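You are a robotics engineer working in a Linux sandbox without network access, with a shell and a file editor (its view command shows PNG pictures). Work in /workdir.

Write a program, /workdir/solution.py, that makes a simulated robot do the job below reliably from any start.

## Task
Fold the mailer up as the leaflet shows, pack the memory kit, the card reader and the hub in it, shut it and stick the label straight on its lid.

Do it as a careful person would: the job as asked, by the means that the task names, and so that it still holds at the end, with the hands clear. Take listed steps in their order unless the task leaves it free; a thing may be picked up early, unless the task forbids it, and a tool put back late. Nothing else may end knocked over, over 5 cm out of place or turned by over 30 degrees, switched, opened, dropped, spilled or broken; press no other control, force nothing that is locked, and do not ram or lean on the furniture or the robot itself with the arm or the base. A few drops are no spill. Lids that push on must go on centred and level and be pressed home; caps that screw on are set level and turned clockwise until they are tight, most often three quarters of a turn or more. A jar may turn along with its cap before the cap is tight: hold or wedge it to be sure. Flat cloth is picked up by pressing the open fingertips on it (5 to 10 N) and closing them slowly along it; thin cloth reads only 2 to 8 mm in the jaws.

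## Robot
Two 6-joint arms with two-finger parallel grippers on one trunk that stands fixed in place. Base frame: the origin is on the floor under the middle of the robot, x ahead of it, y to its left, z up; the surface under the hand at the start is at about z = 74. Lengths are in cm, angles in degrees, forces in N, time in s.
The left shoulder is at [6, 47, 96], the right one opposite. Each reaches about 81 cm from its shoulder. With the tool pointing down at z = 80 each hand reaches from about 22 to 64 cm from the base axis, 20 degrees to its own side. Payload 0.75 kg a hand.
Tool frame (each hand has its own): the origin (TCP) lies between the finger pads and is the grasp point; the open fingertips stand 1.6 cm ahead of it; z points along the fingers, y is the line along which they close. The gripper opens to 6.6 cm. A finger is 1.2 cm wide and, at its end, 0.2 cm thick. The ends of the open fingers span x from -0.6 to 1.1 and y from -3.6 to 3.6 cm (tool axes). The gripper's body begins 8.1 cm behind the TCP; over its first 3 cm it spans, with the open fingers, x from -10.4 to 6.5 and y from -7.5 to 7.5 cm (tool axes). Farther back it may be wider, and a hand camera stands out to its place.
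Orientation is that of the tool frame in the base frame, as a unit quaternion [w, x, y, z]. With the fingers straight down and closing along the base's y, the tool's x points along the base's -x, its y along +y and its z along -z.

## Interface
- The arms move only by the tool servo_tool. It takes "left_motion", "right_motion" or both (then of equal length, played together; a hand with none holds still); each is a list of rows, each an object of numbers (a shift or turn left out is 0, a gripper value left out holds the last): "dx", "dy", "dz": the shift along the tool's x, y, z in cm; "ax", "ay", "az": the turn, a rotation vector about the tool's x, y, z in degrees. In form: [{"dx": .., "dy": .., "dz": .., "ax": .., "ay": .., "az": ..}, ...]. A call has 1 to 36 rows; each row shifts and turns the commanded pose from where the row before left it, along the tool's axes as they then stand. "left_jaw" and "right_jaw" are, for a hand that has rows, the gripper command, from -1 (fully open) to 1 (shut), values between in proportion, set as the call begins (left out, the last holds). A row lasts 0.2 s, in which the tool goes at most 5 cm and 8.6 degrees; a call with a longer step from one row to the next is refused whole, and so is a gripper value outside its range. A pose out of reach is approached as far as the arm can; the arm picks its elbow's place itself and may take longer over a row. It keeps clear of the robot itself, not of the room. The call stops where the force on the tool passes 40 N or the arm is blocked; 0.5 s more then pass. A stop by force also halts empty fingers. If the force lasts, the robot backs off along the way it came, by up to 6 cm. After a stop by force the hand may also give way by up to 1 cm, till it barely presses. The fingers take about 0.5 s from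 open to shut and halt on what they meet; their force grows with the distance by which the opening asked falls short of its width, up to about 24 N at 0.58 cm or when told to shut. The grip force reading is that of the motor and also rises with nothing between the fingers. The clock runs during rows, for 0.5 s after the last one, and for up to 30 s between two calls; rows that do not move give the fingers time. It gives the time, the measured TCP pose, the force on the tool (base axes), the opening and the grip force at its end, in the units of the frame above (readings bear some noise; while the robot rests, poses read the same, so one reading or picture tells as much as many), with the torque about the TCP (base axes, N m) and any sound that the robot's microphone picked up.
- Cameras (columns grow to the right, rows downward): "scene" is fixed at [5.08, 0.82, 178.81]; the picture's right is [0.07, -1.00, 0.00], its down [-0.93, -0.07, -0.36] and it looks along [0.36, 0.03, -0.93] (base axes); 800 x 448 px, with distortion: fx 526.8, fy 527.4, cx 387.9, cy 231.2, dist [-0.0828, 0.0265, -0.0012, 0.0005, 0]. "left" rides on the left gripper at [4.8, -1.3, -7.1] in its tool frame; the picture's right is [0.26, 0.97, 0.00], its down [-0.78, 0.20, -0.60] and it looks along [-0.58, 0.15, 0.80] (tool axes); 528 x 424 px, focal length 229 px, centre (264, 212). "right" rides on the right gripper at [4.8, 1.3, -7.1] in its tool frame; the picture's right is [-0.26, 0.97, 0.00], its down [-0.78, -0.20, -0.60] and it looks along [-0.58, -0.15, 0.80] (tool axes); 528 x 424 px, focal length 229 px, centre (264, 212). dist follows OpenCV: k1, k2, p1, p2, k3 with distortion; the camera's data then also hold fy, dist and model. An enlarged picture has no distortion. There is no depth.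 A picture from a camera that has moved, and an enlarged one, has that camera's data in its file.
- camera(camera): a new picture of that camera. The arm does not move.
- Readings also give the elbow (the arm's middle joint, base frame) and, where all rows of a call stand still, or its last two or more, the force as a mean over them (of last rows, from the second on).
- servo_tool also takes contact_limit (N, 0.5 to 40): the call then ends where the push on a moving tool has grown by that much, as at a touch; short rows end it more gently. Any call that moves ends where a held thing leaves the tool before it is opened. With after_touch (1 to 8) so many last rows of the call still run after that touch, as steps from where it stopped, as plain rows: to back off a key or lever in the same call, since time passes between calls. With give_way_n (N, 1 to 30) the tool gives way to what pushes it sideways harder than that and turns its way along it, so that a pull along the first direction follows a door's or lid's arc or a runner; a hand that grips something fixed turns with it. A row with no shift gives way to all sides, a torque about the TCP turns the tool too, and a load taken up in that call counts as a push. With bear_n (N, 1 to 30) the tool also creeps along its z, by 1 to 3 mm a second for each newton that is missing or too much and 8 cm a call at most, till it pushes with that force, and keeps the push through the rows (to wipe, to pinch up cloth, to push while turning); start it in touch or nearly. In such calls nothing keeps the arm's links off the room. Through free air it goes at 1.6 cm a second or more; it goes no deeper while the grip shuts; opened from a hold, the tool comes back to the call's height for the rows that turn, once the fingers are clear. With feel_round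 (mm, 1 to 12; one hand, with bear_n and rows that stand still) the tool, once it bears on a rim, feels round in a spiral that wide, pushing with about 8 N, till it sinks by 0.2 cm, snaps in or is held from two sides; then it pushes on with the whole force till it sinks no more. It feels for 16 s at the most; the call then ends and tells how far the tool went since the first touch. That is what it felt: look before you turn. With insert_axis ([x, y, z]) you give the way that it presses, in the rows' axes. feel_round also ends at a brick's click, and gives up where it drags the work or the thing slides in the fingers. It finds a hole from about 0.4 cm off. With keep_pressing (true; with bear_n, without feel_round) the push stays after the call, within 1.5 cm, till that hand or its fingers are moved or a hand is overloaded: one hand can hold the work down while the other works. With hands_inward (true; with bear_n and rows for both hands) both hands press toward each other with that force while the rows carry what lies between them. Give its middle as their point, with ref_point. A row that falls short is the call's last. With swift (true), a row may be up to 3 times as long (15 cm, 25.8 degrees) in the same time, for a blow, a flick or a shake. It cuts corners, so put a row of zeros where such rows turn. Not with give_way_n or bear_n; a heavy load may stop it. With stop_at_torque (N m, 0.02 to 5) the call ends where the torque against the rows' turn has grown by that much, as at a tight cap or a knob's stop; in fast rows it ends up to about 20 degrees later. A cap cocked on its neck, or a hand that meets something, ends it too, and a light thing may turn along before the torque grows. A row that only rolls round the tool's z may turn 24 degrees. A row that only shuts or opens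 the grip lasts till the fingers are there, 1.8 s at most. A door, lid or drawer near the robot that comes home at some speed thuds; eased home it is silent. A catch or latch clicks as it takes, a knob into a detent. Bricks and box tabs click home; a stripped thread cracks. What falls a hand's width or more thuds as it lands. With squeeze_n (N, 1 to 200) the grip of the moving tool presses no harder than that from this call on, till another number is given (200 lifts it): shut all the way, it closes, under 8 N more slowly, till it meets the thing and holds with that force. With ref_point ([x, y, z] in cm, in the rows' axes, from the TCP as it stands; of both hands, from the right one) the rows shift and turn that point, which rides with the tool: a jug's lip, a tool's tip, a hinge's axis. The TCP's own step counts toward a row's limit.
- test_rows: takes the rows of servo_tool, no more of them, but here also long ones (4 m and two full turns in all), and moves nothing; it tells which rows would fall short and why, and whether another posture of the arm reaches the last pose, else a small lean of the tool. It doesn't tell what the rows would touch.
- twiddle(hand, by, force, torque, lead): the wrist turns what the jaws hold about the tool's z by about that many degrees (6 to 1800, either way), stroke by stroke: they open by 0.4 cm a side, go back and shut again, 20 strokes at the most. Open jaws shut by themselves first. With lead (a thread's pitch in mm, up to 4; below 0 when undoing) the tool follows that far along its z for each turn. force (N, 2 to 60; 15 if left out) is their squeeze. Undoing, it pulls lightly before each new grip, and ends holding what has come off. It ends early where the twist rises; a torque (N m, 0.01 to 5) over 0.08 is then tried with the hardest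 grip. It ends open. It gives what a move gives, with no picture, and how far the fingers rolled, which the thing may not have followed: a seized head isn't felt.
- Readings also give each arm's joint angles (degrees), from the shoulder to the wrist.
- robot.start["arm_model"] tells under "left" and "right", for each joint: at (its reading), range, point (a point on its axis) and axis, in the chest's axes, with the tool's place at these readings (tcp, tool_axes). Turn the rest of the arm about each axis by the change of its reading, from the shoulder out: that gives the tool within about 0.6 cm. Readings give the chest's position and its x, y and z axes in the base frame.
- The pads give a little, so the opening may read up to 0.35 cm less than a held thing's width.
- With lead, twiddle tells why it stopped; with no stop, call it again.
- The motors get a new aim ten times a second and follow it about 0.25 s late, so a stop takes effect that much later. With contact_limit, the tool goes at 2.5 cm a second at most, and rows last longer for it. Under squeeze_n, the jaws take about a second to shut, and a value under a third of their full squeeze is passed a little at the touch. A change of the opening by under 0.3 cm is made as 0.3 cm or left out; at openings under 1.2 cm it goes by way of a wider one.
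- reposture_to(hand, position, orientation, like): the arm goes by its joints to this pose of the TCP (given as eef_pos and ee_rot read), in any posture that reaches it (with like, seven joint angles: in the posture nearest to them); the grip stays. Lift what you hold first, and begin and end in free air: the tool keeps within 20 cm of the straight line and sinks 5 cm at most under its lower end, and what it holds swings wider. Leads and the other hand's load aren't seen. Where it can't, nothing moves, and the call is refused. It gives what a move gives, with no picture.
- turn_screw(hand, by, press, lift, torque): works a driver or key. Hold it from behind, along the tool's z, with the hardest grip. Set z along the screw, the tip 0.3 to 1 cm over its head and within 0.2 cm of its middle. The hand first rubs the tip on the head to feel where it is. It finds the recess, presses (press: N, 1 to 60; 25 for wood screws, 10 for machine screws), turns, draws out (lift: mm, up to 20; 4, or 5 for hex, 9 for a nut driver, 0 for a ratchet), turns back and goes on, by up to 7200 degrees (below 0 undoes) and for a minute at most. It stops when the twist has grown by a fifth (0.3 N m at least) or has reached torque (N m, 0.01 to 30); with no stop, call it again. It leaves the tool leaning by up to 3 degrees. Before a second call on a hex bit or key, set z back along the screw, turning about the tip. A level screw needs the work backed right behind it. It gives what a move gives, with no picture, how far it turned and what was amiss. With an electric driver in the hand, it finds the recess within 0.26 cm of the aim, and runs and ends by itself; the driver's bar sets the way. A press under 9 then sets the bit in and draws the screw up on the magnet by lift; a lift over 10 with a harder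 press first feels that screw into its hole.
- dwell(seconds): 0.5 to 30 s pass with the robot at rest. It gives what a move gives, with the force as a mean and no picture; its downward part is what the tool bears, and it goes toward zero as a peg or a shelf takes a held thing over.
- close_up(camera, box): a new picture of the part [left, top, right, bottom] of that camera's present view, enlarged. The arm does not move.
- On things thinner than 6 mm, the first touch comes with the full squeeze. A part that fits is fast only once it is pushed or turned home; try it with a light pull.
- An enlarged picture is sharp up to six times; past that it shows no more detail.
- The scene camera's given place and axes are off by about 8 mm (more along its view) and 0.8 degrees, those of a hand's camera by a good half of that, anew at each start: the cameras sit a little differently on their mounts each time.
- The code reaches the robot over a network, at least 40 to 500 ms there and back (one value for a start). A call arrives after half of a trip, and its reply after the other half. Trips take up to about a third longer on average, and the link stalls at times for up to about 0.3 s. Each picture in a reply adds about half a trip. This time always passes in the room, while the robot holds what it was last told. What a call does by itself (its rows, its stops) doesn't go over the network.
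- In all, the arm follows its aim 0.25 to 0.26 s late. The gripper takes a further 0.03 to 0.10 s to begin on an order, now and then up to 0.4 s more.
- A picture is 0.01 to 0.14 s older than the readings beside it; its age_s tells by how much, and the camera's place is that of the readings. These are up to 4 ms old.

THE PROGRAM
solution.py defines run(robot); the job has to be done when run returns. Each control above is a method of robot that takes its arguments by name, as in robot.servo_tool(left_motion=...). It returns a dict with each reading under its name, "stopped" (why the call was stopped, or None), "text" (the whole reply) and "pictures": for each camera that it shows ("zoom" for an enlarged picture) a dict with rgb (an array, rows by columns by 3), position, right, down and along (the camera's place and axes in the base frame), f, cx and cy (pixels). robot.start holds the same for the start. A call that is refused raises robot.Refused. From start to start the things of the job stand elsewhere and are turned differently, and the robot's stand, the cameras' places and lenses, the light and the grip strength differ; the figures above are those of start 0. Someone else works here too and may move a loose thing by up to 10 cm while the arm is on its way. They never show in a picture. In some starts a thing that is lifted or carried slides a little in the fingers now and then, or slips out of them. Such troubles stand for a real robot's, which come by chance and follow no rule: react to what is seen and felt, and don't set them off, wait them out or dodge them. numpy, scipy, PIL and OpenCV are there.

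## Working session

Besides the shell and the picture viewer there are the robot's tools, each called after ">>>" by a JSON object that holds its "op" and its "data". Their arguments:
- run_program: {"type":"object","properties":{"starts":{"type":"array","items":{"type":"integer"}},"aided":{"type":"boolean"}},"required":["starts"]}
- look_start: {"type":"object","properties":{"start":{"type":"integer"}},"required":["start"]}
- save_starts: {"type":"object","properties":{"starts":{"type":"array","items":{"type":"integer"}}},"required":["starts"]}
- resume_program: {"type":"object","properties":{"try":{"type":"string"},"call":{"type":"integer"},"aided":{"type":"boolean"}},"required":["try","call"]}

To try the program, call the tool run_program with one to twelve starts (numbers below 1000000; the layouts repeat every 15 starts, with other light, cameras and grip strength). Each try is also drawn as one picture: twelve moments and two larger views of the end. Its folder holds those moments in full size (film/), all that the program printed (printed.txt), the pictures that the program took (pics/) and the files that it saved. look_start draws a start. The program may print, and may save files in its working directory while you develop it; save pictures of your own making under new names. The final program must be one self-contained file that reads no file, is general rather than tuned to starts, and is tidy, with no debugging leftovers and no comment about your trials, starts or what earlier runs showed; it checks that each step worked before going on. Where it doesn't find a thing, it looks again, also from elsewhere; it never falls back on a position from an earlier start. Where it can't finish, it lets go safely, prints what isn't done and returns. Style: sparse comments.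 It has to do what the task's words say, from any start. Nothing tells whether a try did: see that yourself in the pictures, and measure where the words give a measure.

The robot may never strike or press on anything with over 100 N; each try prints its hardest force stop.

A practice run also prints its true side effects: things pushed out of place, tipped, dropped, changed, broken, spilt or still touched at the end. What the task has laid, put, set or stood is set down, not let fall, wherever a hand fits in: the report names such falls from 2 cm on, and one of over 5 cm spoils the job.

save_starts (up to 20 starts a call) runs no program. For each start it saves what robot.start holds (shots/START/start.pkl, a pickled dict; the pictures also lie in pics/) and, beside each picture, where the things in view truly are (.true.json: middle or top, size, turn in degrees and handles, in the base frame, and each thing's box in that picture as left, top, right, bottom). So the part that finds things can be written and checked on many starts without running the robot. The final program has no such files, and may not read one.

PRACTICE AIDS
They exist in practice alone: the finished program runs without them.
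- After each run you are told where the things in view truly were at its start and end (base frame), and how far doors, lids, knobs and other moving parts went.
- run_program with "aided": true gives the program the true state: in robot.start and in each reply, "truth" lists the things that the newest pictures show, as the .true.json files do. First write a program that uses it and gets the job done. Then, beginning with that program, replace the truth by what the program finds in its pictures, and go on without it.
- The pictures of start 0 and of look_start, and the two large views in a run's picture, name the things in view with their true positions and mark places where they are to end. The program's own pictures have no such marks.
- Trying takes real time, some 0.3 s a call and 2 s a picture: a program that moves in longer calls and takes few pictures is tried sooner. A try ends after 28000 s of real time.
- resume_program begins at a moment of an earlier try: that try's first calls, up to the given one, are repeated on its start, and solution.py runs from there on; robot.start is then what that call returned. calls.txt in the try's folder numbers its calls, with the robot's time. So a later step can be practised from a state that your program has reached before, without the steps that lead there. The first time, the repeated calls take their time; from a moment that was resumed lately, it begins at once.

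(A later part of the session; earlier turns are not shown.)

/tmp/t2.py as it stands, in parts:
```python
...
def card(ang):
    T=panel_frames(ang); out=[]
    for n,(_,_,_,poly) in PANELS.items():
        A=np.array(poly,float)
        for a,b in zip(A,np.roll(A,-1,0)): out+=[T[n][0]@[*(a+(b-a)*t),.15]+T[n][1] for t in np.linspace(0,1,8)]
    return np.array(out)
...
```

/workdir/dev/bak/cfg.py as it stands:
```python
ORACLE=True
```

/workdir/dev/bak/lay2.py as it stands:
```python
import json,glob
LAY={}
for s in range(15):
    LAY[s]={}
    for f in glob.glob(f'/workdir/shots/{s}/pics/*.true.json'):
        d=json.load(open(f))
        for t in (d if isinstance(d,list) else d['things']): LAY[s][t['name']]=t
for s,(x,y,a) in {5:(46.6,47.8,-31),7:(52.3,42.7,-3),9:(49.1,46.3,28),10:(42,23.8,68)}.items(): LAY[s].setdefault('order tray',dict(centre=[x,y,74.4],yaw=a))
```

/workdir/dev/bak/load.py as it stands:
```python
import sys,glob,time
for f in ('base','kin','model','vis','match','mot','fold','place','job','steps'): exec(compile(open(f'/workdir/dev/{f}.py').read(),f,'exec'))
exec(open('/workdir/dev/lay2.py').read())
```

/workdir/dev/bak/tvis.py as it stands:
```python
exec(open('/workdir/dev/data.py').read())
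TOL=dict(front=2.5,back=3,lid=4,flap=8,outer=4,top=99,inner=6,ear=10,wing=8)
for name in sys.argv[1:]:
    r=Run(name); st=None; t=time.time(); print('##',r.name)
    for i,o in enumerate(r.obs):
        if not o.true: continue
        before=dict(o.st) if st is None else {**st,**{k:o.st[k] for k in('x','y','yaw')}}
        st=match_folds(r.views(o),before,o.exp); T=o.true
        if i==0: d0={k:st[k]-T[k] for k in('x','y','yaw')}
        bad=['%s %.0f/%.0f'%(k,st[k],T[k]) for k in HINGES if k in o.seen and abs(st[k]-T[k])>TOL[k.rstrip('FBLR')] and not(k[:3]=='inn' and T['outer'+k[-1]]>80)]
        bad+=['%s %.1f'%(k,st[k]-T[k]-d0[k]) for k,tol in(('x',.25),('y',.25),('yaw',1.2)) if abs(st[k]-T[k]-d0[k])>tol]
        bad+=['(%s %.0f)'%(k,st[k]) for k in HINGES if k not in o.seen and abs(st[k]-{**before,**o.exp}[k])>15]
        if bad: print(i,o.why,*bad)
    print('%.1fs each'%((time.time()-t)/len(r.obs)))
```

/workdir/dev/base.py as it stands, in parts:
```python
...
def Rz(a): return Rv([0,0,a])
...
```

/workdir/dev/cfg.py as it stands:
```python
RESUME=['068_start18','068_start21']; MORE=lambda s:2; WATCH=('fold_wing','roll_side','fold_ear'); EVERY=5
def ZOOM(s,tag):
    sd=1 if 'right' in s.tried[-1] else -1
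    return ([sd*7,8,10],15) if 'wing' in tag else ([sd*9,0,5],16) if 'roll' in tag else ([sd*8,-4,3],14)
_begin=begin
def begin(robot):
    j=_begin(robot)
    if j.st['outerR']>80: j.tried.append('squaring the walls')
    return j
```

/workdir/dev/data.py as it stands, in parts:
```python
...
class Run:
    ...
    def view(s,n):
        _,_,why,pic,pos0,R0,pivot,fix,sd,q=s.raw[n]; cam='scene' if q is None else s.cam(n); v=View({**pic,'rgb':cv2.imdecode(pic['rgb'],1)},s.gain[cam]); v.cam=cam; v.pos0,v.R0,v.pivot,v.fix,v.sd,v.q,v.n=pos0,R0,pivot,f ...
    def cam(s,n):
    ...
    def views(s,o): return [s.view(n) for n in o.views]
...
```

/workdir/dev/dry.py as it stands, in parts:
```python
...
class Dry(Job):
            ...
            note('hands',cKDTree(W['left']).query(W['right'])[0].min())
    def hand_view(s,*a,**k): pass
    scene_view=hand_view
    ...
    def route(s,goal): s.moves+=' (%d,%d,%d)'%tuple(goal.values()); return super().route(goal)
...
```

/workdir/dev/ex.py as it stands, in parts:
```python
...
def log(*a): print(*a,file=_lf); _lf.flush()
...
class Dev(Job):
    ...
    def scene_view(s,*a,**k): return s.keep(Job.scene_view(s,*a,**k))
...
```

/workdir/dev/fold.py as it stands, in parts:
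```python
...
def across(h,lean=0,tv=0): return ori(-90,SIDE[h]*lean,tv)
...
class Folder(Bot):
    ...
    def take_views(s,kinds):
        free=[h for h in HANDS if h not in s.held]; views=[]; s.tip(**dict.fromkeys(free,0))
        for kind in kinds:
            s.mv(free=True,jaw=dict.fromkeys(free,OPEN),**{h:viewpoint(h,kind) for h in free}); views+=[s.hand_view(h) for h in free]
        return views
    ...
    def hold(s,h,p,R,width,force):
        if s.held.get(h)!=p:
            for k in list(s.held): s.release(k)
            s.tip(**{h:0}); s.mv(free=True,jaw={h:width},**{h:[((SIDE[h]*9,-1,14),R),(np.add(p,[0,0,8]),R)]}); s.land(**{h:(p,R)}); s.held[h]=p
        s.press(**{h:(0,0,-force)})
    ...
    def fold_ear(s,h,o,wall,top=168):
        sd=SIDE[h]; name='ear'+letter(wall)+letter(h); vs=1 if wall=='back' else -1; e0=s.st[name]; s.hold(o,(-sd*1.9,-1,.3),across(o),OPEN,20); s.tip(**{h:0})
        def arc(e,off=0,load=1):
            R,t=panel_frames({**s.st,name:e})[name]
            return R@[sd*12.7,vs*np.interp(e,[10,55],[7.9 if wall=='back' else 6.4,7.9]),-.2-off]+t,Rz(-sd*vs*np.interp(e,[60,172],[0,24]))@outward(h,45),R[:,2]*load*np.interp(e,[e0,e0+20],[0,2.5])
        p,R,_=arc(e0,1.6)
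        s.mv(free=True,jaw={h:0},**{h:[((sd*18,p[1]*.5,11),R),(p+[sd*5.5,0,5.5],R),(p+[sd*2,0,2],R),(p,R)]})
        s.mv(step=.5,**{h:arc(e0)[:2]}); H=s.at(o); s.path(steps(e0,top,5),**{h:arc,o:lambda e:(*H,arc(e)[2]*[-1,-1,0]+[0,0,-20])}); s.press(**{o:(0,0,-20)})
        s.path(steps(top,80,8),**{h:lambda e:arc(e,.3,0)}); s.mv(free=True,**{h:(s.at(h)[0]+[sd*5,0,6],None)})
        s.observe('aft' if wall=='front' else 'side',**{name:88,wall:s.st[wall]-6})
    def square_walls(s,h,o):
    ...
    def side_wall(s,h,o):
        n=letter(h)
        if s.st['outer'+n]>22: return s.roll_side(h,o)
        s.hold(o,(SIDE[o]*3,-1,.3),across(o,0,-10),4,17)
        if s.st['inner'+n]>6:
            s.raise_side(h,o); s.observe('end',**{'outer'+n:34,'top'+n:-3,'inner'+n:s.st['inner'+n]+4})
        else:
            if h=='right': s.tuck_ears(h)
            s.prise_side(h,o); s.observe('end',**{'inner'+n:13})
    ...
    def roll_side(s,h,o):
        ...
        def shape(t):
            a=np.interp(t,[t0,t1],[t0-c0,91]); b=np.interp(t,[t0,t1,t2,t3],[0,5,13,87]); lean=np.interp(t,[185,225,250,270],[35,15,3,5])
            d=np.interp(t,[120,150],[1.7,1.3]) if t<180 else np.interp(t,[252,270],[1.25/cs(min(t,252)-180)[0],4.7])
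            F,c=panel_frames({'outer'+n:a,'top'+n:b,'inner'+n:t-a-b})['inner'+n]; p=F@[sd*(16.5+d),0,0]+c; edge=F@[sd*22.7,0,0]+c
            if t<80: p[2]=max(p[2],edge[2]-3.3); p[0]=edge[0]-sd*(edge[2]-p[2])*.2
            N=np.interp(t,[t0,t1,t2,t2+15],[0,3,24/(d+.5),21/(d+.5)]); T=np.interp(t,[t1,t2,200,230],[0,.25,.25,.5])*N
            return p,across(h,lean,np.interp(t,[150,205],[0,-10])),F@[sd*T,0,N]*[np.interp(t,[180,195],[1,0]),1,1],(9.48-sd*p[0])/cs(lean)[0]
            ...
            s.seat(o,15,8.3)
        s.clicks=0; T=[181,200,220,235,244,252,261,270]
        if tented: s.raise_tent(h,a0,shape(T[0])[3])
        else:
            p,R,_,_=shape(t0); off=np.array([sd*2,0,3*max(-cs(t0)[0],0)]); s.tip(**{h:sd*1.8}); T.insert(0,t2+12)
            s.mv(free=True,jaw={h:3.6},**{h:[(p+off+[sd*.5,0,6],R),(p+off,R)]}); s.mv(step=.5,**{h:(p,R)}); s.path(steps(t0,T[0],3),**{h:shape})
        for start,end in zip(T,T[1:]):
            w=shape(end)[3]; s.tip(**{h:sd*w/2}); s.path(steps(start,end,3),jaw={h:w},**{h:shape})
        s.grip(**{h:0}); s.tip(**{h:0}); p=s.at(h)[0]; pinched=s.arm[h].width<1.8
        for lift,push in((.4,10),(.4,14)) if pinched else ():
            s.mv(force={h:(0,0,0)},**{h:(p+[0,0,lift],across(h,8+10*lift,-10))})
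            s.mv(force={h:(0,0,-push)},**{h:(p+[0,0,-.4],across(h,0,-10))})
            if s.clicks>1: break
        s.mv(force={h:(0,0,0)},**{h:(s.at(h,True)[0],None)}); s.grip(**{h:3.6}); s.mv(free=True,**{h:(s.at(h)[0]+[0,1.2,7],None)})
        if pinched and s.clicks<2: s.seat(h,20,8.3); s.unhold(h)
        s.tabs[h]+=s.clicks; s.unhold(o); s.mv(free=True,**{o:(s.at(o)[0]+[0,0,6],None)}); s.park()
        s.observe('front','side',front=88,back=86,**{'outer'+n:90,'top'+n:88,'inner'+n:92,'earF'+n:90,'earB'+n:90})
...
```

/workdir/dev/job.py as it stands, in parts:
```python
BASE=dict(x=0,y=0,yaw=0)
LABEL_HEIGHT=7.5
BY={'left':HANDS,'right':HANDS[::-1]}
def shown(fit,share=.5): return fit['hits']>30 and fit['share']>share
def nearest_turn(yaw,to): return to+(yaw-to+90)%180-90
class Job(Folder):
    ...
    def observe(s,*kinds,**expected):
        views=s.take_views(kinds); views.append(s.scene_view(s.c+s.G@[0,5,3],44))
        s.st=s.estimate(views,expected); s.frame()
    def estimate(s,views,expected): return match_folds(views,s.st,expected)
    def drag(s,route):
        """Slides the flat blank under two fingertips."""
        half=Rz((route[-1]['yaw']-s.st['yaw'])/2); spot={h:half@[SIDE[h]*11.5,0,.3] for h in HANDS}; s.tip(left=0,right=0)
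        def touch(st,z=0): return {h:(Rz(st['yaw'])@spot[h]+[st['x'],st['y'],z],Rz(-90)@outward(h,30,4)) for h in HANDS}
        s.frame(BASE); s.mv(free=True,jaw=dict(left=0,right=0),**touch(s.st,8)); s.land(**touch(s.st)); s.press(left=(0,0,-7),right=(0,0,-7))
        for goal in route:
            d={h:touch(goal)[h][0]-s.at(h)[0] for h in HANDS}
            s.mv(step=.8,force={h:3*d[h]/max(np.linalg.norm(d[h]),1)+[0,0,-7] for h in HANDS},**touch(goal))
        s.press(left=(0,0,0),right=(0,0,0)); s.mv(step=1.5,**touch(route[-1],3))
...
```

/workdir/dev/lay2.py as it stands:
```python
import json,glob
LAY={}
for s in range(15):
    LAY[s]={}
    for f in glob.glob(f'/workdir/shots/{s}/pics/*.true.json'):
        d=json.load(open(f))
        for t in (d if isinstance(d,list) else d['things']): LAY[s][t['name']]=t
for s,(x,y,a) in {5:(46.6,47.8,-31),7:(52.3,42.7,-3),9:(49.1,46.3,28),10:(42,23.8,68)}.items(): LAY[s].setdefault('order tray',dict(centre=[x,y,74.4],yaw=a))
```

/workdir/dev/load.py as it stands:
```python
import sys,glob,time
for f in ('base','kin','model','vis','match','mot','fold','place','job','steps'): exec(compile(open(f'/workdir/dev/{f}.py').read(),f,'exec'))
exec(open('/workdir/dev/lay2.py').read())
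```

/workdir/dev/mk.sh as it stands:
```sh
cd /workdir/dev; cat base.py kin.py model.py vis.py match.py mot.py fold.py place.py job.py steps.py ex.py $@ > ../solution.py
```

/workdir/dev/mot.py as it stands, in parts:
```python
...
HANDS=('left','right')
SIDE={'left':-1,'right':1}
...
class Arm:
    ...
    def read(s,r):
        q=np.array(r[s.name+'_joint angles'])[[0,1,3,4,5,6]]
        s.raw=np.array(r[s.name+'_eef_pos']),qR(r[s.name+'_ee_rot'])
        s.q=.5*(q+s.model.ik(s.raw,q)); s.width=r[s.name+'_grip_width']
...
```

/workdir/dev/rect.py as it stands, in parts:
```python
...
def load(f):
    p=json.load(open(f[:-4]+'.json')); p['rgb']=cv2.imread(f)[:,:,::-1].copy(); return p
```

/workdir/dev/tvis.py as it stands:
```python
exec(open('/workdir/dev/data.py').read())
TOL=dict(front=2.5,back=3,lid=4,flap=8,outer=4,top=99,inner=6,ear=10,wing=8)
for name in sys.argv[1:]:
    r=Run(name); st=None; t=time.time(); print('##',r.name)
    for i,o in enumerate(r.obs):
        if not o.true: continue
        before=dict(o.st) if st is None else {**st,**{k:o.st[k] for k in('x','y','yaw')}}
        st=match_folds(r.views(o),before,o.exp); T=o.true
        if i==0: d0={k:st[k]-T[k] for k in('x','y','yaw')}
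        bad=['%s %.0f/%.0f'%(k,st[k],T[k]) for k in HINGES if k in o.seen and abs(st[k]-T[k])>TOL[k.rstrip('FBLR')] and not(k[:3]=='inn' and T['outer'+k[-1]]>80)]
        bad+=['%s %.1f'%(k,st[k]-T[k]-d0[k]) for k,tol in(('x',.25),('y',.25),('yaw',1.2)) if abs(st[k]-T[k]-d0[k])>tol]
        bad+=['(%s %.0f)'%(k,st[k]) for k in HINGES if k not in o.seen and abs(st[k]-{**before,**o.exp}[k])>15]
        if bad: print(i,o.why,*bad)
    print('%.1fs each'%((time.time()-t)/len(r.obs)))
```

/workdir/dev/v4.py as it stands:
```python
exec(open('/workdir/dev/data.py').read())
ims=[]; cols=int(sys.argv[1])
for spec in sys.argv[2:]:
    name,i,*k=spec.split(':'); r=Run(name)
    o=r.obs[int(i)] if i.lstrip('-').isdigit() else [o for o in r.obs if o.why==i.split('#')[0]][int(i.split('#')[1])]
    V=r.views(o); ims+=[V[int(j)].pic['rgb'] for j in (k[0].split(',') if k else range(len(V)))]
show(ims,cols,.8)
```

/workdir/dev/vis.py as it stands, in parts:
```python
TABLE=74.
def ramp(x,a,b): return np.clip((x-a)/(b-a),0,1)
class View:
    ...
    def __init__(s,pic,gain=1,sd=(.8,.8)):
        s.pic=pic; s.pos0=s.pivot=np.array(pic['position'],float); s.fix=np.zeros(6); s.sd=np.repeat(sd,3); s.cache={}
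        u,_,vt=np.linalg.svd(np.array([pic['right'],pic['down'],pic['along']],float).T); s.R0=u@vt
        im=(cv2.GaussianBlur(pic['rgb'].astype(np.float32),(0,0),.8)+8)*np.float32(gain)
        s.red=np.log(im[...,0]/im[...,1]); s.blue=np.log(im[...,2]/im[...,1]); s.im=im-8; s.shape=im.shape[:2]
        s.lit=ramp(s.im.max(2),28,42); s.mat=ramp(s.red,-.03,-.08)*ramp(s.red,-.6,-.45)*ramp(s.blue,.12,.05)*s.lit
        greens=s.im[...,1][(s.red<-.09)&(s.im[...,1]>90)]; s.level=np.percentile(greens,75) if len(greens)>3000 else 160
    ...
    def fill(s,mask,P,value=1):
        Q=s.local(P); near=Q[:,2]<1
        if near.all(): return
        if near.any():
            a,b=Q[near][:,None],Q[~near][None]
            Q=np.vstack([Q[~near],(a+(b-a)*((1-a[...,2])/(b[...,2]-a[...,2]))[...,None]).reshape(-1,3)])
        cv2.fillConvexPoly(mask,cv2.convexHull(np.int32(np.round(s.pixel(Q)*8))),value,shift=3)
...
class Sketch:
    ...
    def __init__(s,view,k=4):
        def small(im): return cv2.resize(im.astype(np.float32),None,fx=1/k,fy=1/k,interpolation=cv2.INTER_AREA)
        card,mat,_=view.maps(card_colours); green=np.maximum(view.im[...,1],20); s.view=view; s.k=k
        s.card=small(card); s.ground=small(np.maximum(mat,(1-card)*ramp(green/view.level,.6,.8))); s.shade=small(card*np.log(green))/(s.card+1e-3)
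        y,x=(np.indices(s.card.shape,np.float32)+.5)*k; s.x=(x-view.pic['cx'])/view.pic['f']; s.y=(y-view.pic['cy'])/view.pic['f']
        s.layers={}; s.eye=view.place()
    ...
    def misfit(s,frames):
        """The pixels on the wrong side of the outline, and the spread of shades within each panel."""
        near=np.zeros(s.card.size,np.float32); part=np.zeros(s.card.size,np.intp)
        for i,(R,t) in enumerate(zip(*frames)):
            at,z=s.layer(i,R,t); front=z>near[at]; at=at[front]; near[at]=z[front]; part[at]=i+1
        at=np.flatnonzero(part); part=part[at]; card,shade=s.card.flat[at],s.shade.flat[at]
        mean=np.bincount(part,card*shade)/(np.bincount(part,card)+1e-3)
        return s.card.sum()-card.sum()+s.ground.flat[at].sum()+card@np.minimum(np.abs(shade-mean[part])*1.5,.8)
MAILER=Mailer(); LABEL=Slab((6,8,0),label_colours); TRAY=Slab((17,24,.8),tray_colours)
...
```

```bash
cd /workdir/dev; (timeout 560 python tvis.py 068_start15 068_start16 068_start17 068_start18 > /tmp/t1.txt &  timeout 560 python tvis.py 068_start19 068_start21 068_start23 067_start7 > /tmp/t2.txt; wait); cat /tmp/t1.txt /tmp/t2.txt | cut -c1-200
```

```text
## 068_start15
8 fold_ear earFR 88/5
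9 position earFR 88/5
10 fold_ear earFR 88/5
11 fold_ear front 75/85 earFR 88/4 earFL 109/3
12 position earFR 88/4 earFL 109/3
13 fold_ear earFR 88/4 earFL 109/3
14 side_wall earFR 88/4 earFL 109/3
15 side_wall earFR 88/4 earFL 109/3 (outerL 0)
16 side_wall front 80/83 earFR 88/4 earFL 109/3 y 1.0 (outerL 3)
17 side_wall earFR 88/4 earFL 109/3 (outerL 0)
18 side_wall earFR 88/4 earFL 109/3 (outerL 0)
19 side_wall earFR 88/4 earFL 109/3 (outerL 0)
20 side_wall earFR 88/4 earFL 109/3 (outerL 0)
21 side_wall earFR 88/4 earFL 109/3 (outerL 1)
22 position earFR 88/4 earFL 109/3
23 side_wall earFR 88/4 earFL 109/3 (outerL 1)
2.5s each
## 068_start16
7 fold_ear earFR 88/10
8 position earFR 88/9
9 fold_ear earFR 87/9
10 position earFR 87/9
11 fold_ear earFR 87/9
12 fold_ear earFR 86/9
13 position earFR 86/9
14 fold_ear earFR 85/9
15 side_wall front 81/84 earFR 85/9
16 side_wall front 80/84 earFR 85/9
17 roll_side earFR 86/9
18 position earFR 86/9
19 roll_side earFR 85/9 innerL 55/70
20 position earFR 85/9 innerL 54/70
21 roll_side earFR 85/9 innerL 52/76
22 position earFR 85/9 innerL 50/76
23 roll_side earFR 84/9 innerL 66/78
24 position earFR 84/9 innerL 65/77
25 roll_side earFR 84/9 innerL 53/77
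26 position earFR 84/9 innerL 49/77
27 roll_side earFR 84/9 innerL 60/78
28 position earFR 84/9 innerL 60/78
29 roll_side earFR 84/9 innerL 43/77
3.3s each
## 068_start17
8 fold_ear earFR 88/7
9 position earFR 88/6
10 fold_ear earFR 88/6
11 fold_ear earFR 88/5 earFL 88/6
12 position earFR 88/5 earFL 88/6
13 fold_ear earFR 88/5 earFL 88/6
14 side_wall earFR 88/5 earFL 88/6
15 side_wall earFR 88/5 earFL 88/6 (outerL 0)
16 side_wall earFR 88/5 earFL 88/6 (outerL 1)
17 side_wall earFR 88/5 earFL 88/6 (outerL 1)
18 side_wall earFR 88/5 earFL 88/6 (outerL 1)
19 side_wall earFR 88/5 earFL 88/6 (outerL 1)
20 side_wall earFR 87/5 innerL 56/48 earFL 87/6 (outerL 3)
21 side_wall earFR 87/5 earFL 87/6 (outerL 1)
22 side_wall earFR 87/5 earFL 87/6 (outerL 2)
2.2s each
## 068_start18
10 fold_ear (innerR 24)
16 roll_side innerR 21/0 earBR 87/72
18 roll_side innerL 45/73
19 position innerL 44/73 (innerR 27)
20 roll_side innerR 30/0
21 roll_side innerR 32/0
23 roll_side innerR 29/0
24 roll_side innerR 30/0
3.1s each
## 068_start19
8 fold_ear front 80/84 earFR 88/5
9 position earFR 88/5
10 fold_ear earFR 89/5
11 position earFR 88/5
12 fold_ear earFR 89/5
13 fold_ear earFR 90/5
14 fold_ear earFR 91/5
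15 position earFR 91/5
16 side_wall earFR 91/5
17 side_wall front 79/84 earFR 91/5
18 roll_side earFR 91/4 innerL 58/70
19 roll_side innerL 33/79
20 position innerL 30/79
21 fold_ear innerL 30/79
22 position innerL 29/79
23 roll_side innerL 55/80
24 position innerL 53/79
25 roll_side innerL 41/79
26 roll_side innerL 65/80
27 position innerL 63/79
28 roll_side innerL 62/80
29 position innerL 61/80
30 roll_side innerL 60/80
3.2s each
## 068_start21
4 front_wall earFR 100/-1
5 position earFR 100/-1
6 back_wall earFR 101/-1
7 back_wall earFR 100/-1
9 fold_ear earFR 83/96
10 fold_ear earFR 84/96
11 position earFR 84/96
12 fold_ear front 74/69 earFR 84/96 yaw -2.1
13 fold_ear earFR 84/96
14 side_wall earFR 84/96 x 0.3
15 side_wall earFR 84/96
16 roll_side earBR 86/75
18 side_wall earFR 79/96
19 side_wall earFR 79/96
3.2s each
## 068_start23
13 side_wall front 75/78
14 side_wall front 75/78
15 roll_side earBR 88/72
16 roll_side earBR 86/73 earFL 86/133
17 side_wall earFR 81/94 earFL 86/133
18 side_wall earFR 81/94 earFL 86/133
19 roll_side innerR 60/73 earFL 86/135
20 roll_side innerR 44/76 earFL 86/138
21 roll_side earFL 86/138
22 roll_side innerR 70/78 earFL 86/138
23 roll_side innerR 63/78 earFL 86/138
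24 position innerR 61/78 outerL 84/90
25 roll_side innerR 61/78 outerL 85/90 earFL 86/141
26 roll_side innerR 62/78 earFL 86/138
3.4s each
## 067_start7
6 back_wall (earBR -39)
7 fold_ear front 83/86
10 fold_ear (earBR -39)
11 position (front 85)
14 fold_ear x 0.3
19 side_wall front 84/89
20 side_wall front 84/89
21 roll_side (earBR -68)
27 position outerR 83/90
2.4s each
```

```bash
cd /workdir/dev; python v4.py 3 068_start15:8 068_start21:4 068_start18:20:0,1,4
```

```text
(no output)
```

View /tmp/a.png

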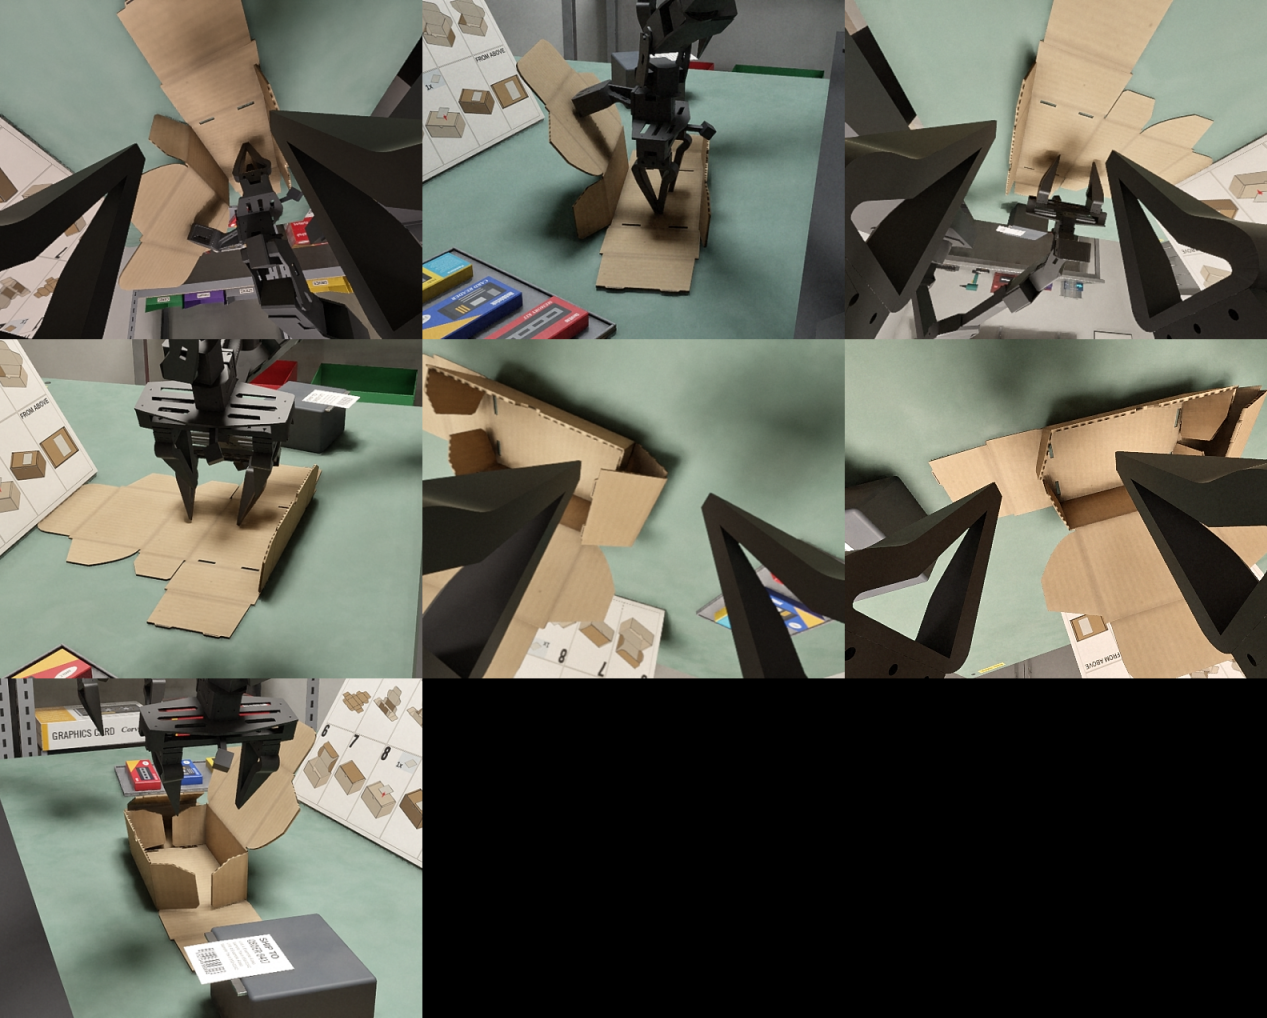

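```bash
cd /workdir/dev; python - <<'E'
s=open('vis.py').read()
s=s.replace("""s.shade=small(card*np.log(green))/(s.card+1e-3)""","""s.shade=small(card*np.log(green/view.level))/(s.card+1e-3)""")
s=s.replace('''        """The pixels on the wrong side of the outline, and the spread of shades within each panel."""''','''        """The pixels on the wrong side of the outline, the spread of shades within each panel, and steep panels that look too bright."""''')
s=s.replace("""        return s.card.sum()-card.sum()+s.ground.flat[at].sum()+card@np.minimum(np.abs(shade-mean[part])*1.5,.8)""",
"""        R,t=frames; up=R[:,2,2]*np.sign(((s.eye[0]-t)*R[:,:,2]).sum(1)); glare=shade-np.interp(up,[.1,.4,.7],[-.32,-.15,.4])[part-1]
        return s.card.sum()-card.sum()+s.ground.flat[at].sum()+card@np.minimum(np.abs(shade-mean[part])*1.5+np.maximum(glare,0)*4,.9)""")
open('vis.py','w').write(s)
s=open('tvis.py').read()
s=s.replace("        if bad: print(i,o.why,*bad)","        if bad and [b.split()[0] for b in bad]!=last: print(i,o.why,*bad)\n        last=[b.split()[0] for b in bad]").replace("st=None;","st=None; last=None;")
s=s.replace("not(k[:3]=='inn' and T['outer'+k[-1]]>80)","not(k[:3]=='inn' and T[k]>60 and st[k]>28)")
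open('tvis.py','w').write(s)
E
cat > tv.sh <<'E'
(timeout 560 python tvis.py $1 > /tmp/t1.txt &  timeout 560 python tvis.py $2 > /tmp/t2.txt; wait); cat /tmp/t1.txt /tmp/t2.txt | cut -c1-200
E
sh tv.sh "068_start15 068_start16 068_start17 068_start18" "068_start19 068_start21 068_start23 067_start7"
```

```text
## 068_start15
11 fold_ear earFL 112/3
15 side_wall front 80/83 (outerL 0)
17 side_wall (outerL 0)
21 side_wall innerL 57/50 (outerL 2)
22 position innerL 57/50
23 side_wall (outerL 1)
2.4s each
## 068_start16
3.3s each
## 068_start17
11 fold_ear earFL 89/6
15 side_wall (outerL 1)
2.2s each
## 068_start18
10 fold_ear (innerR 24)
16 roll_side innerR 24/0
19 position (innerR 20)
20 roll_side innerR 29/0
23 roll_side innerR 29/0
3.1s each
## 068_start19
21 fold_ear innerL 28/79
3.0s each
## 068_start21
9 fold_ear earFR 83/96
12 fold_ear front 74/69 earFR 84/96 yaw -2.1
13 fold_ear earFR 84/96
14 side_wall earFR 84/96 x 0.3
15 side_wall earFR 84/96
18 side_wall earFR 80/96 earBR 82/95
19 side_wall earFR 80/96
3.2s each
## 068_start23
13 side_wall front 75/78
15 roll_side earBR 84/72
16 roll_side earBR 83/73 earFL 89/133
17 side_wall earFR 81/94 earFL 89/133
18 side_wall earFL 89/133
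25 roll_side earFL 85/141
3.2s each
## 067_start7
6 back_wall (earBR -39)
10 fold_ear (earBR -39)
11 position (front 85)
19 side_wall front 84/89
21 roll_side (earBR -68)
22 lock_side outerR 83/90
26 fold_flap outerR 82/90
2.3s each
```

```bash
cd /workdir/dev; python v4.py 3 068_start15:11 068_start17:11 068_start18:10
```

```text
(no output)
```

View /tmp/a.png

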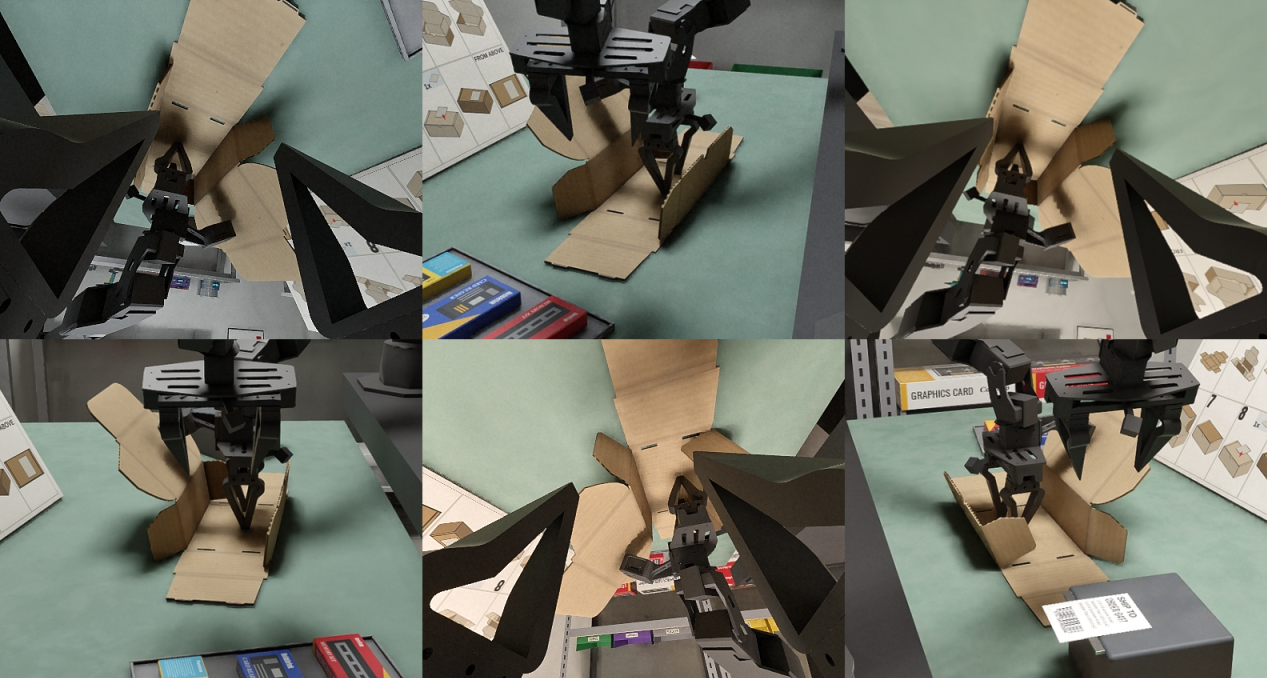

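```bash
cd /workdir/dev; for d in ../runs/068*; do echo $(basename $d); grep -E "calibrate|move|position" $d/log.txt | head -5 | cut -c1-130; done; python - <<'E'
exec(open('/workdir/dev/load.py').read())
for k in range(15): print(k,[round(x,1) for x in LAY[k]['mailer']['centre'][:2]],LAY[k]['mailer']['yaw'],end='; ')
E
```

```text
068_start15
calibrate True x=33.4 y=8.7 yaw=-71.9 (33.1, 8.8, 74.1, -71.0, 0) [-0.28 -0.1  -0.71  1.66  0.17  0.37]
   move x=36.7 y=6.8 yaw=-80.9 > x=40.0 y=5.0 yaw=-90.0
  position t79 (39.2, 5.3, 74.2, -85.0, 0) d(0.2 -0.2 -0.5)
   move x=36.5 y=-2.9 yaw=-86.9 > x=33.0 y=-11.0 yaw=-86.0
  position t171 (32.7, -10.6, 74.2, -85.0, 0) d(0.2 -0.2 -0.6) front=(85)
068_start16
calibrate True x=36.8 y=7.6 yaw=-112.7 (36.8, 7.6, 74.1, -113.0, 0) [-0.04 -0.06 -0.36 -0.64  0.19  0.45]
   move x=38.4 y=6.8 yaw=-101.4 > x=40.0 y=6.0 yaw=-90.0
  position t73 (39.3, 6.3, 74.2, -95.0, 0) d(0.1 0.1 0.2)
   move x=37.4 y=5.2 yaw=-89.1 > x=35.0 y=4.0 yaw=-82.0
  position t159 (34.8, 3.7, 74.2, -82.0, 0) d(0.0 -0.0 0.0) front=(84)
068_start17
calibrate True x=32.5 y=0.1 yaw=-94.6 (32.4, 0.1, 74.1, -95.0, 0) [-0.19 -0.57 -0.16  0.06 -0.72 -0.83]
   move x=36.2 y=0.0 yaw=-92.3 > x=40.0 y=0.0 yaw=-90.0
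  position t70 (38.7, 0.4, 74.2, -93.0, 0) d(0.0 -0.1 0.0)
   move x=35.6 y=0.2 yaw=-88.6 > x=32.0 y=0.0 yaw=-82.0
  position t153 (32.1, -0.3, 74.2, -82.0, 0) d(0.0 -0.0 0.1) front=(84)
068_start18
calibrate True x=35.4 y=11.5 yaw=-87.2 (35.4, 11.3, 74.1, -87.0, 0) [-0.41 -0.04  0.33 -0.15  1.05  0.05]
   move x=37.7 y=8.7 yaw=-88.6 > x=40.0 y=6.0 yaw=-90.0
  position t73 (39.1, 6.7, 74.2, -91.0, 0) d(0.1 0.1 0.7)
   move x=36.3 y=8.5 yaw=-92.6 > x=33.0 y=10.0 yaw=-94.0
  position t157 (32.7, 9.7, 74.2, -94.0, 0) d(0.0 0.2 0.6) front=(84)
068_start19
calibrate True x=37.5 y=14.1 yaw=-62.5 (37.6, 14.1, 74.1, -63.0, 0) [-0.07 -0.07 -0.48 -0.25 -0.39 -0.16]
   move x=38.3 y=11.5 yaw=-78.3 > x=39.0 y=9.0 yaw=-94.0
  position t83 (39.0, 9.6, 74.2, -88.0, 0) d(-0.1 -0.0 0.5)
   move x=38.9 y=9.3 yaw=-90.8 > x=39.0 y=9.0 yaw=-94.0
  position t103 (39.1, 8.9, 74.2, -93.0, 0) d(-0.1 0.0 0.5)
068_start20
calibrate True x=33.8 y=8.6 yaw=-129.0 (34.3, 8.9, 74.1, -129.0, 0) [ 0.45 -0.24  0.12 -0.04  1.69 -0.65]
   move x=36.9 y=7.3 yaw=-109.5 > x=40.0 y=6.0 yaw=-90.0
  position t74 (33.2, -0.9, 83.9, -93.0, 22) d(-0.8 10.2 -18.2) front=(96) back=-2(57) outerR=-3(12) innerR=0(32) earBR=-4(0) oute
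   move x=36.2 y=7.6 yaw=-100.6 > x=40.0 y=6.0 yaw=-90.0
  position t89 (21.5, 1.0, 74.4, -75.0, 1) d(17.7 5.1 -25.6) front=(4) back=-1(91) lid=-0(96) outerR=-1(22) innerR=0(42) earFL=(11
068_start21
calibrate True x=32.4 y=14.7 yaw=-86.8 (32.5, 14.2, 74.1, -88.0, 0) [-0.03 -0.21  1.1  -1.43 -1.58  0.33]
   move x=36.2 y=10.4 yaw=-88.4 > x=40.0 y=6.0 yaw=-90.0
  position t90 (39.2, 6.6, 74.2, -91.0, 0) d(0.0 0.6 1.3)
   move x=38.5 y=9.2 yaw=-89.7 > x=37.0 y=11.0 yaw=-86.0
  position t213 (36.9, 10.2, 74.2, -87.0, 0) d(-0.1 0.6 1.1) front=(83) earFR=-1(100)
068_start23
calibrate True x=37.4 y=-8.7 yaw=-108.7 (37.3, -8.7, 74.1, -109.0, 0) [ 0.07  0.8   0.27 -0.3  -0.69 -0.21]
   move x=38.7 y=-8.3 yaw=-99.4 > x=40.0 y=-8.0 yaw=-90.0
  position t85 (39.6, -8.0, 74.2, -94.0, 0) d(0.1 -0.0 -0.4)
   move x=36.5 y=-9.5 yaw=-90.3 > x=33.0 y=-11.0 yaw=-86.0
  position t178 (32.9, -11.3, 74.2, -86.0, 0) d(0.1 -0.0 -0.5) front=(78)
0 [33.1, 8.8] -71.0; 1 [36.8, 7.6] -113.0; 2 [32.4, 0.1] -95.0; 3 [35.4, 11.3] -87.0; 4 [37.6, 14.1] -63.0; 5 [34.3, 8.9] -129.0; 6 [32.5, 14.2] -88.0; 7 [36.1, 14.9] -90.0; 8 [37.3, -8.7] -109.0; 9 [37.5, 1.9] -61.0; 10 [33.6, -12.5] -66.0; 11 [38.1, -1.3] -87.0; 12 [38.7, 5.8] -56.0; 13 [41.7, 14.4] -57.0; 14 [33.7, -0.5] -118.0; 
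```

```bash
cd /workdir/dev; python - <<'E'
s=open('job.py').read()
s=s.replace("""half=Rz((route[-1]['yaw']-s.st['yaw'])/2); spot={h:half@[SIDE[h]*11.5,0,.3] for h in HANDS}; s.tip""","""spot={h:(sd*6.5,8.6,.3) if sd*(s.st['yaw']+90)<-20 else (sd*12.5,0,.3) for h,sd in SIDE.items()}; s.tip""")
s=s.replace("""        views=s.take_views(kinds); views.append(s.scene_view(s.c+s.G@[0,5,3],44))
""","""        views=s.take_views(kinds); views.append(s.scene_view(s.c+s.G@[0,5,3],44))
        for v in views: v.fill(v.hidden,FEEDER@Rz(s.label['yaw']).T+[s.label['x'],s.label['y'],TABLE])
""")
s=s.replace("LABEL_HEIGHT=7.5\n","LABEL_HEIGHT=7.5\nFEEDER=np.array([(x,y,z) for x in(-6.5,6.5) for y in(-4.5,10.5) for z in(0,8)])\n")
open('job.py','w').write(s)
s=open('vis.py').read()
s=s.replace("s.im=im-8; s.shape=im.shape[:2]","s.im=im-8; s.shape=im.shape[:2]; s.hidden=np.zeros(s.shape,np.uint8)")
s=s.replace("(1-card)*ramp(green/view.level,.6,.8)","(1-card)*(1-view.hidden)*ramp(green/view.level,.6,.8)")
open('vis.py','w').write(s)
s=open('fold.py').read()
s=s.replace("pinched=s.arm[h].width<1.8","pinched=s.arm[h].width<2.3")
s=s.replace("s.observe('aft' if wall=='front' else 'side',**{name:88","s.observe('aft' if wall=='front' else 'side','end',**{name:88")
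open('fold.py','w').write(s)
s=open('data.py').read()
s=s.replace("v.pos0,v.R0,v.pivot,v.fix,v.sd,v.q,v.n=pos0,R0,pivot,fix.copy(),sd,q,n; return v","v.pos0,v.R0,v.pivot,v.fix,v.sd,v.q,v.n=pos0,R0,pivot,fix.copy(),sd,q,n; L=[r for r in s.all if r[0]=='state'][0][2]['label']; v.fill(v.hidden,FEEDER@Rz(L['yaw']).T+[L['x'],L['y'],TABLE]); return v")
open('data.py','w').write(s)
E
cat load.py; (python tvis.py 068_start18 > /tmp/t1.txt & python dry.py 0 5 12 > /tmp/t2.txt; wait); cat /tmp/t1.txt /tmp/t2.txt
```

```text
import sys,glob,time
for f in ('base','kin','model','vis','match','mot','fold','place','job','steps'): exec(compile(open(f'/workdir/dev/{f}.py').read(),f,'exec'))
exec(open('/workdir/dev/lay2.py').read())
## 068_start18
24 roll_side earBL 100/89
2.6s eachTraceback (most recent call last):
  File "/workdir/dev/dry.py", line 45, in <module>
    j=Dry(SimpleNamespace(start=ST)); j.L=LAY[k]; j.out={}; j.rows=0; j.moves=''; m=pose(LAY[k]['mailer']); m.pop('z'); j.st.update(m); j.work()
                                                                                                                                        ~~~~~~^^
  File "job", line 199, in work
  File "job", line 84, in observe
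AttributeError: 'NoneType' object has no attribute 'fill'
```

```bash
cd /workdir/dev; sed -i 's/    def hand_view(s,\*a,\*\*k): pass/    def hand_view(s,*a,**k): return SimpleNamespace(fill=lambda *a:0,hidden=0)/' dry.py; (python dry.py 5 0 > /tmp/t1.txt & python dry.py 12 10 > /tmp/t2.txt; wait); cat /tmp/t1.txt /tmp/t2.txt | sed -E 's/card[lr] [0-9.]+//g; s/[a-z_]+:[0-9]+ +; //g'
```

```text
5 1024s  (40,6,-90) (33,11,-94) (37,2,-90) (31,5,-90) 
    raise_side:150 hands 0.4; fold_wing:202 hands 0.7; fold_wing:203 hands 1.0; set_down:162 
0 990s  (40,5,-90) (33,-11,-86) (36,3,-90) 
    raise_side:150 hands 0.4; fold_wing:202 hands 0.7; fold_wing:203 hands 1.0; set_down:162 
12 987s  (40,6,-90) (33,11,-94) (36,3,-90) 
    raise_side:150 hands 0.4; fold_wing:202 hands 0.7; fold_wing:203 hands 1.0; set_down:162 
10 1026s  (38,-10,-98) (37,-11,-94) (32,-6,-78) (31,-8,-82) (31,-1,-90) 
    drag:94 liml1 -1.0 shortl -2.9; drag:95 liml1 -1.0; front_wall:52 platl 1.1; raise_side:150 hands 0.4; fold_wing:202 hands 0.7; fold_wing:203 hands 1.0; set_down:162 
```

```bash
cd /workdir/dev; python - <<'E'
s=open('job.py').read()
s=s.replace("if sd*(s.st['yaw']+90)<-20 else","if (s.c+s.G@[sd*12.5,0,0])[0]<27.5 else")
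open('job.py','w').write(s)
s=open('fold.py').read()
s=s.replace("s.hold(o,(SIDE[o]*3,-1,.3),across(o,0,-10),4,17)","s.hold(o,(SIDE[o]*3,-1,.3),across(o,5,-10),2.5,17)")
open('fold.py','w').write(s)
E
(python dry.py 5 14 1 8 > /tmp/t1.txt & python dry.py 12 10 13 9 > /tmp/t2.txt; wait); cat /tmp/t1.txt /tmp/t2.txt | sed -E 's/card[lr] [0-9.]+//g; s/[a-z_]+:[0-9]+ +; //g'; echo "ORACLE=False" > cfg.py; sh mk.sh cfg.py
```

```text
5 1023s  (40,6,-90) (33,11,-94) (37,2,-90) (31,5,-90) 
    fold_wing:202 hands 0.7; fold_wing:203 hands 1.0; set_down:162 
14 1006s  (40,0,-90) (33,-1,-98) (37,6,-90) 
    bear_down:37 jumpr -39.4; fold_wing:202 hands 0.7; fold_wing:203 hands 1.0; set_down:162 
1 1019s  (40,6,-90) (32,0,-98) (37,0,-90) (31,4,-90) 
    bear_down:37 jumpr -41.9; fold_wing:202 hands 0.7; fold_wing:203 hands 1.0; set_down:162 
8 995s  (40,-8,-90) (37,-11,-94) (36,4,-90) 
    fold_wing:202 hands 0.7; fold_wing:203 hands 1.0; set_down:162 
12 986s  (40,6,-90) (33,11,-94) (36,3,-90) 
    fold_wing:202 hands 0.7; fold_wing:203 hands 1.0; set_down:162 
10 1026s  (38,-10,-98) (37,-11,-94) (32,-6,-78) (31,-8,-82) (31,-1,-90) 
    front_wall:52 platl 1.1; fold_wing:202 hands 0.7; fold_wing:203 hands 1.0; set_down:162 
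13 1030s  (39,7,-90) (33,11,-94) (35,4,-94) (39,10,-90) (31,9,-94) 
    park:17 shortr -3.0; take_views:21 shortr -3.0; drag:91 limr1 -1.0 shortr -3.8; fold_wing:202 hands 0.7; fold_wing:203 hands 1.0; lay_label:240 jumpr -27.8
9 1029s  (40,2,-90) (33,11,-94) (37,2,-90) (34,3,-90) 
    fold_wing:202 hands 0.7; fold_wing:203 hands 1.0; set_down:162 
```

```bash
cd /workdir/dev; python - <<'E'
s=open('job.py').read()
a=s.index("spot={h:(sd*6.5"); b=s.index("; s.tip",a)
s=s[:a]+"spot={h:min([(sd*12.5,0,.3),(sd*6.5,8.6,.3),(sd*6.5,-8.6,.3)],key=lambda p:max(abs((s.c+s.G@p)[0]-36.5),9)) for h,sd in SIDE.items()}"+s[b:]
open('job.py','w').write(s)
E
(python dry.py 13 > /tmp/t1.txt & python dry.py 4 > /tmp/t2.txt; wait); cat /tmp/t1.txt /tmp/t2.txt | sed -E 's/card[lr] [0-9.]+//g; s/[a-z_]+:[0-9]+ +; //g'; sh mk.sh cfg.py
```

```text
13 1027s  (39,7,-90) (33,11,-94) (35,4,-94) (39,10,-90) (31,9,-94) 
    park:17 shortr -3.0; take_views:21 shortr -3.0; fold_wing:202 hands 0.7; fold_wing:203 hands 1.0; lay_label:240 jumpr -27.8
4 1043s  (39,9,-94) (33,11,-94) (36,3,-90) (40,11,-90) (31,9,-90) 
    fold_wing:202 hands 0.7; fold_wing:203 hands 1.0; pick_label:182 jumpr -28.6
```

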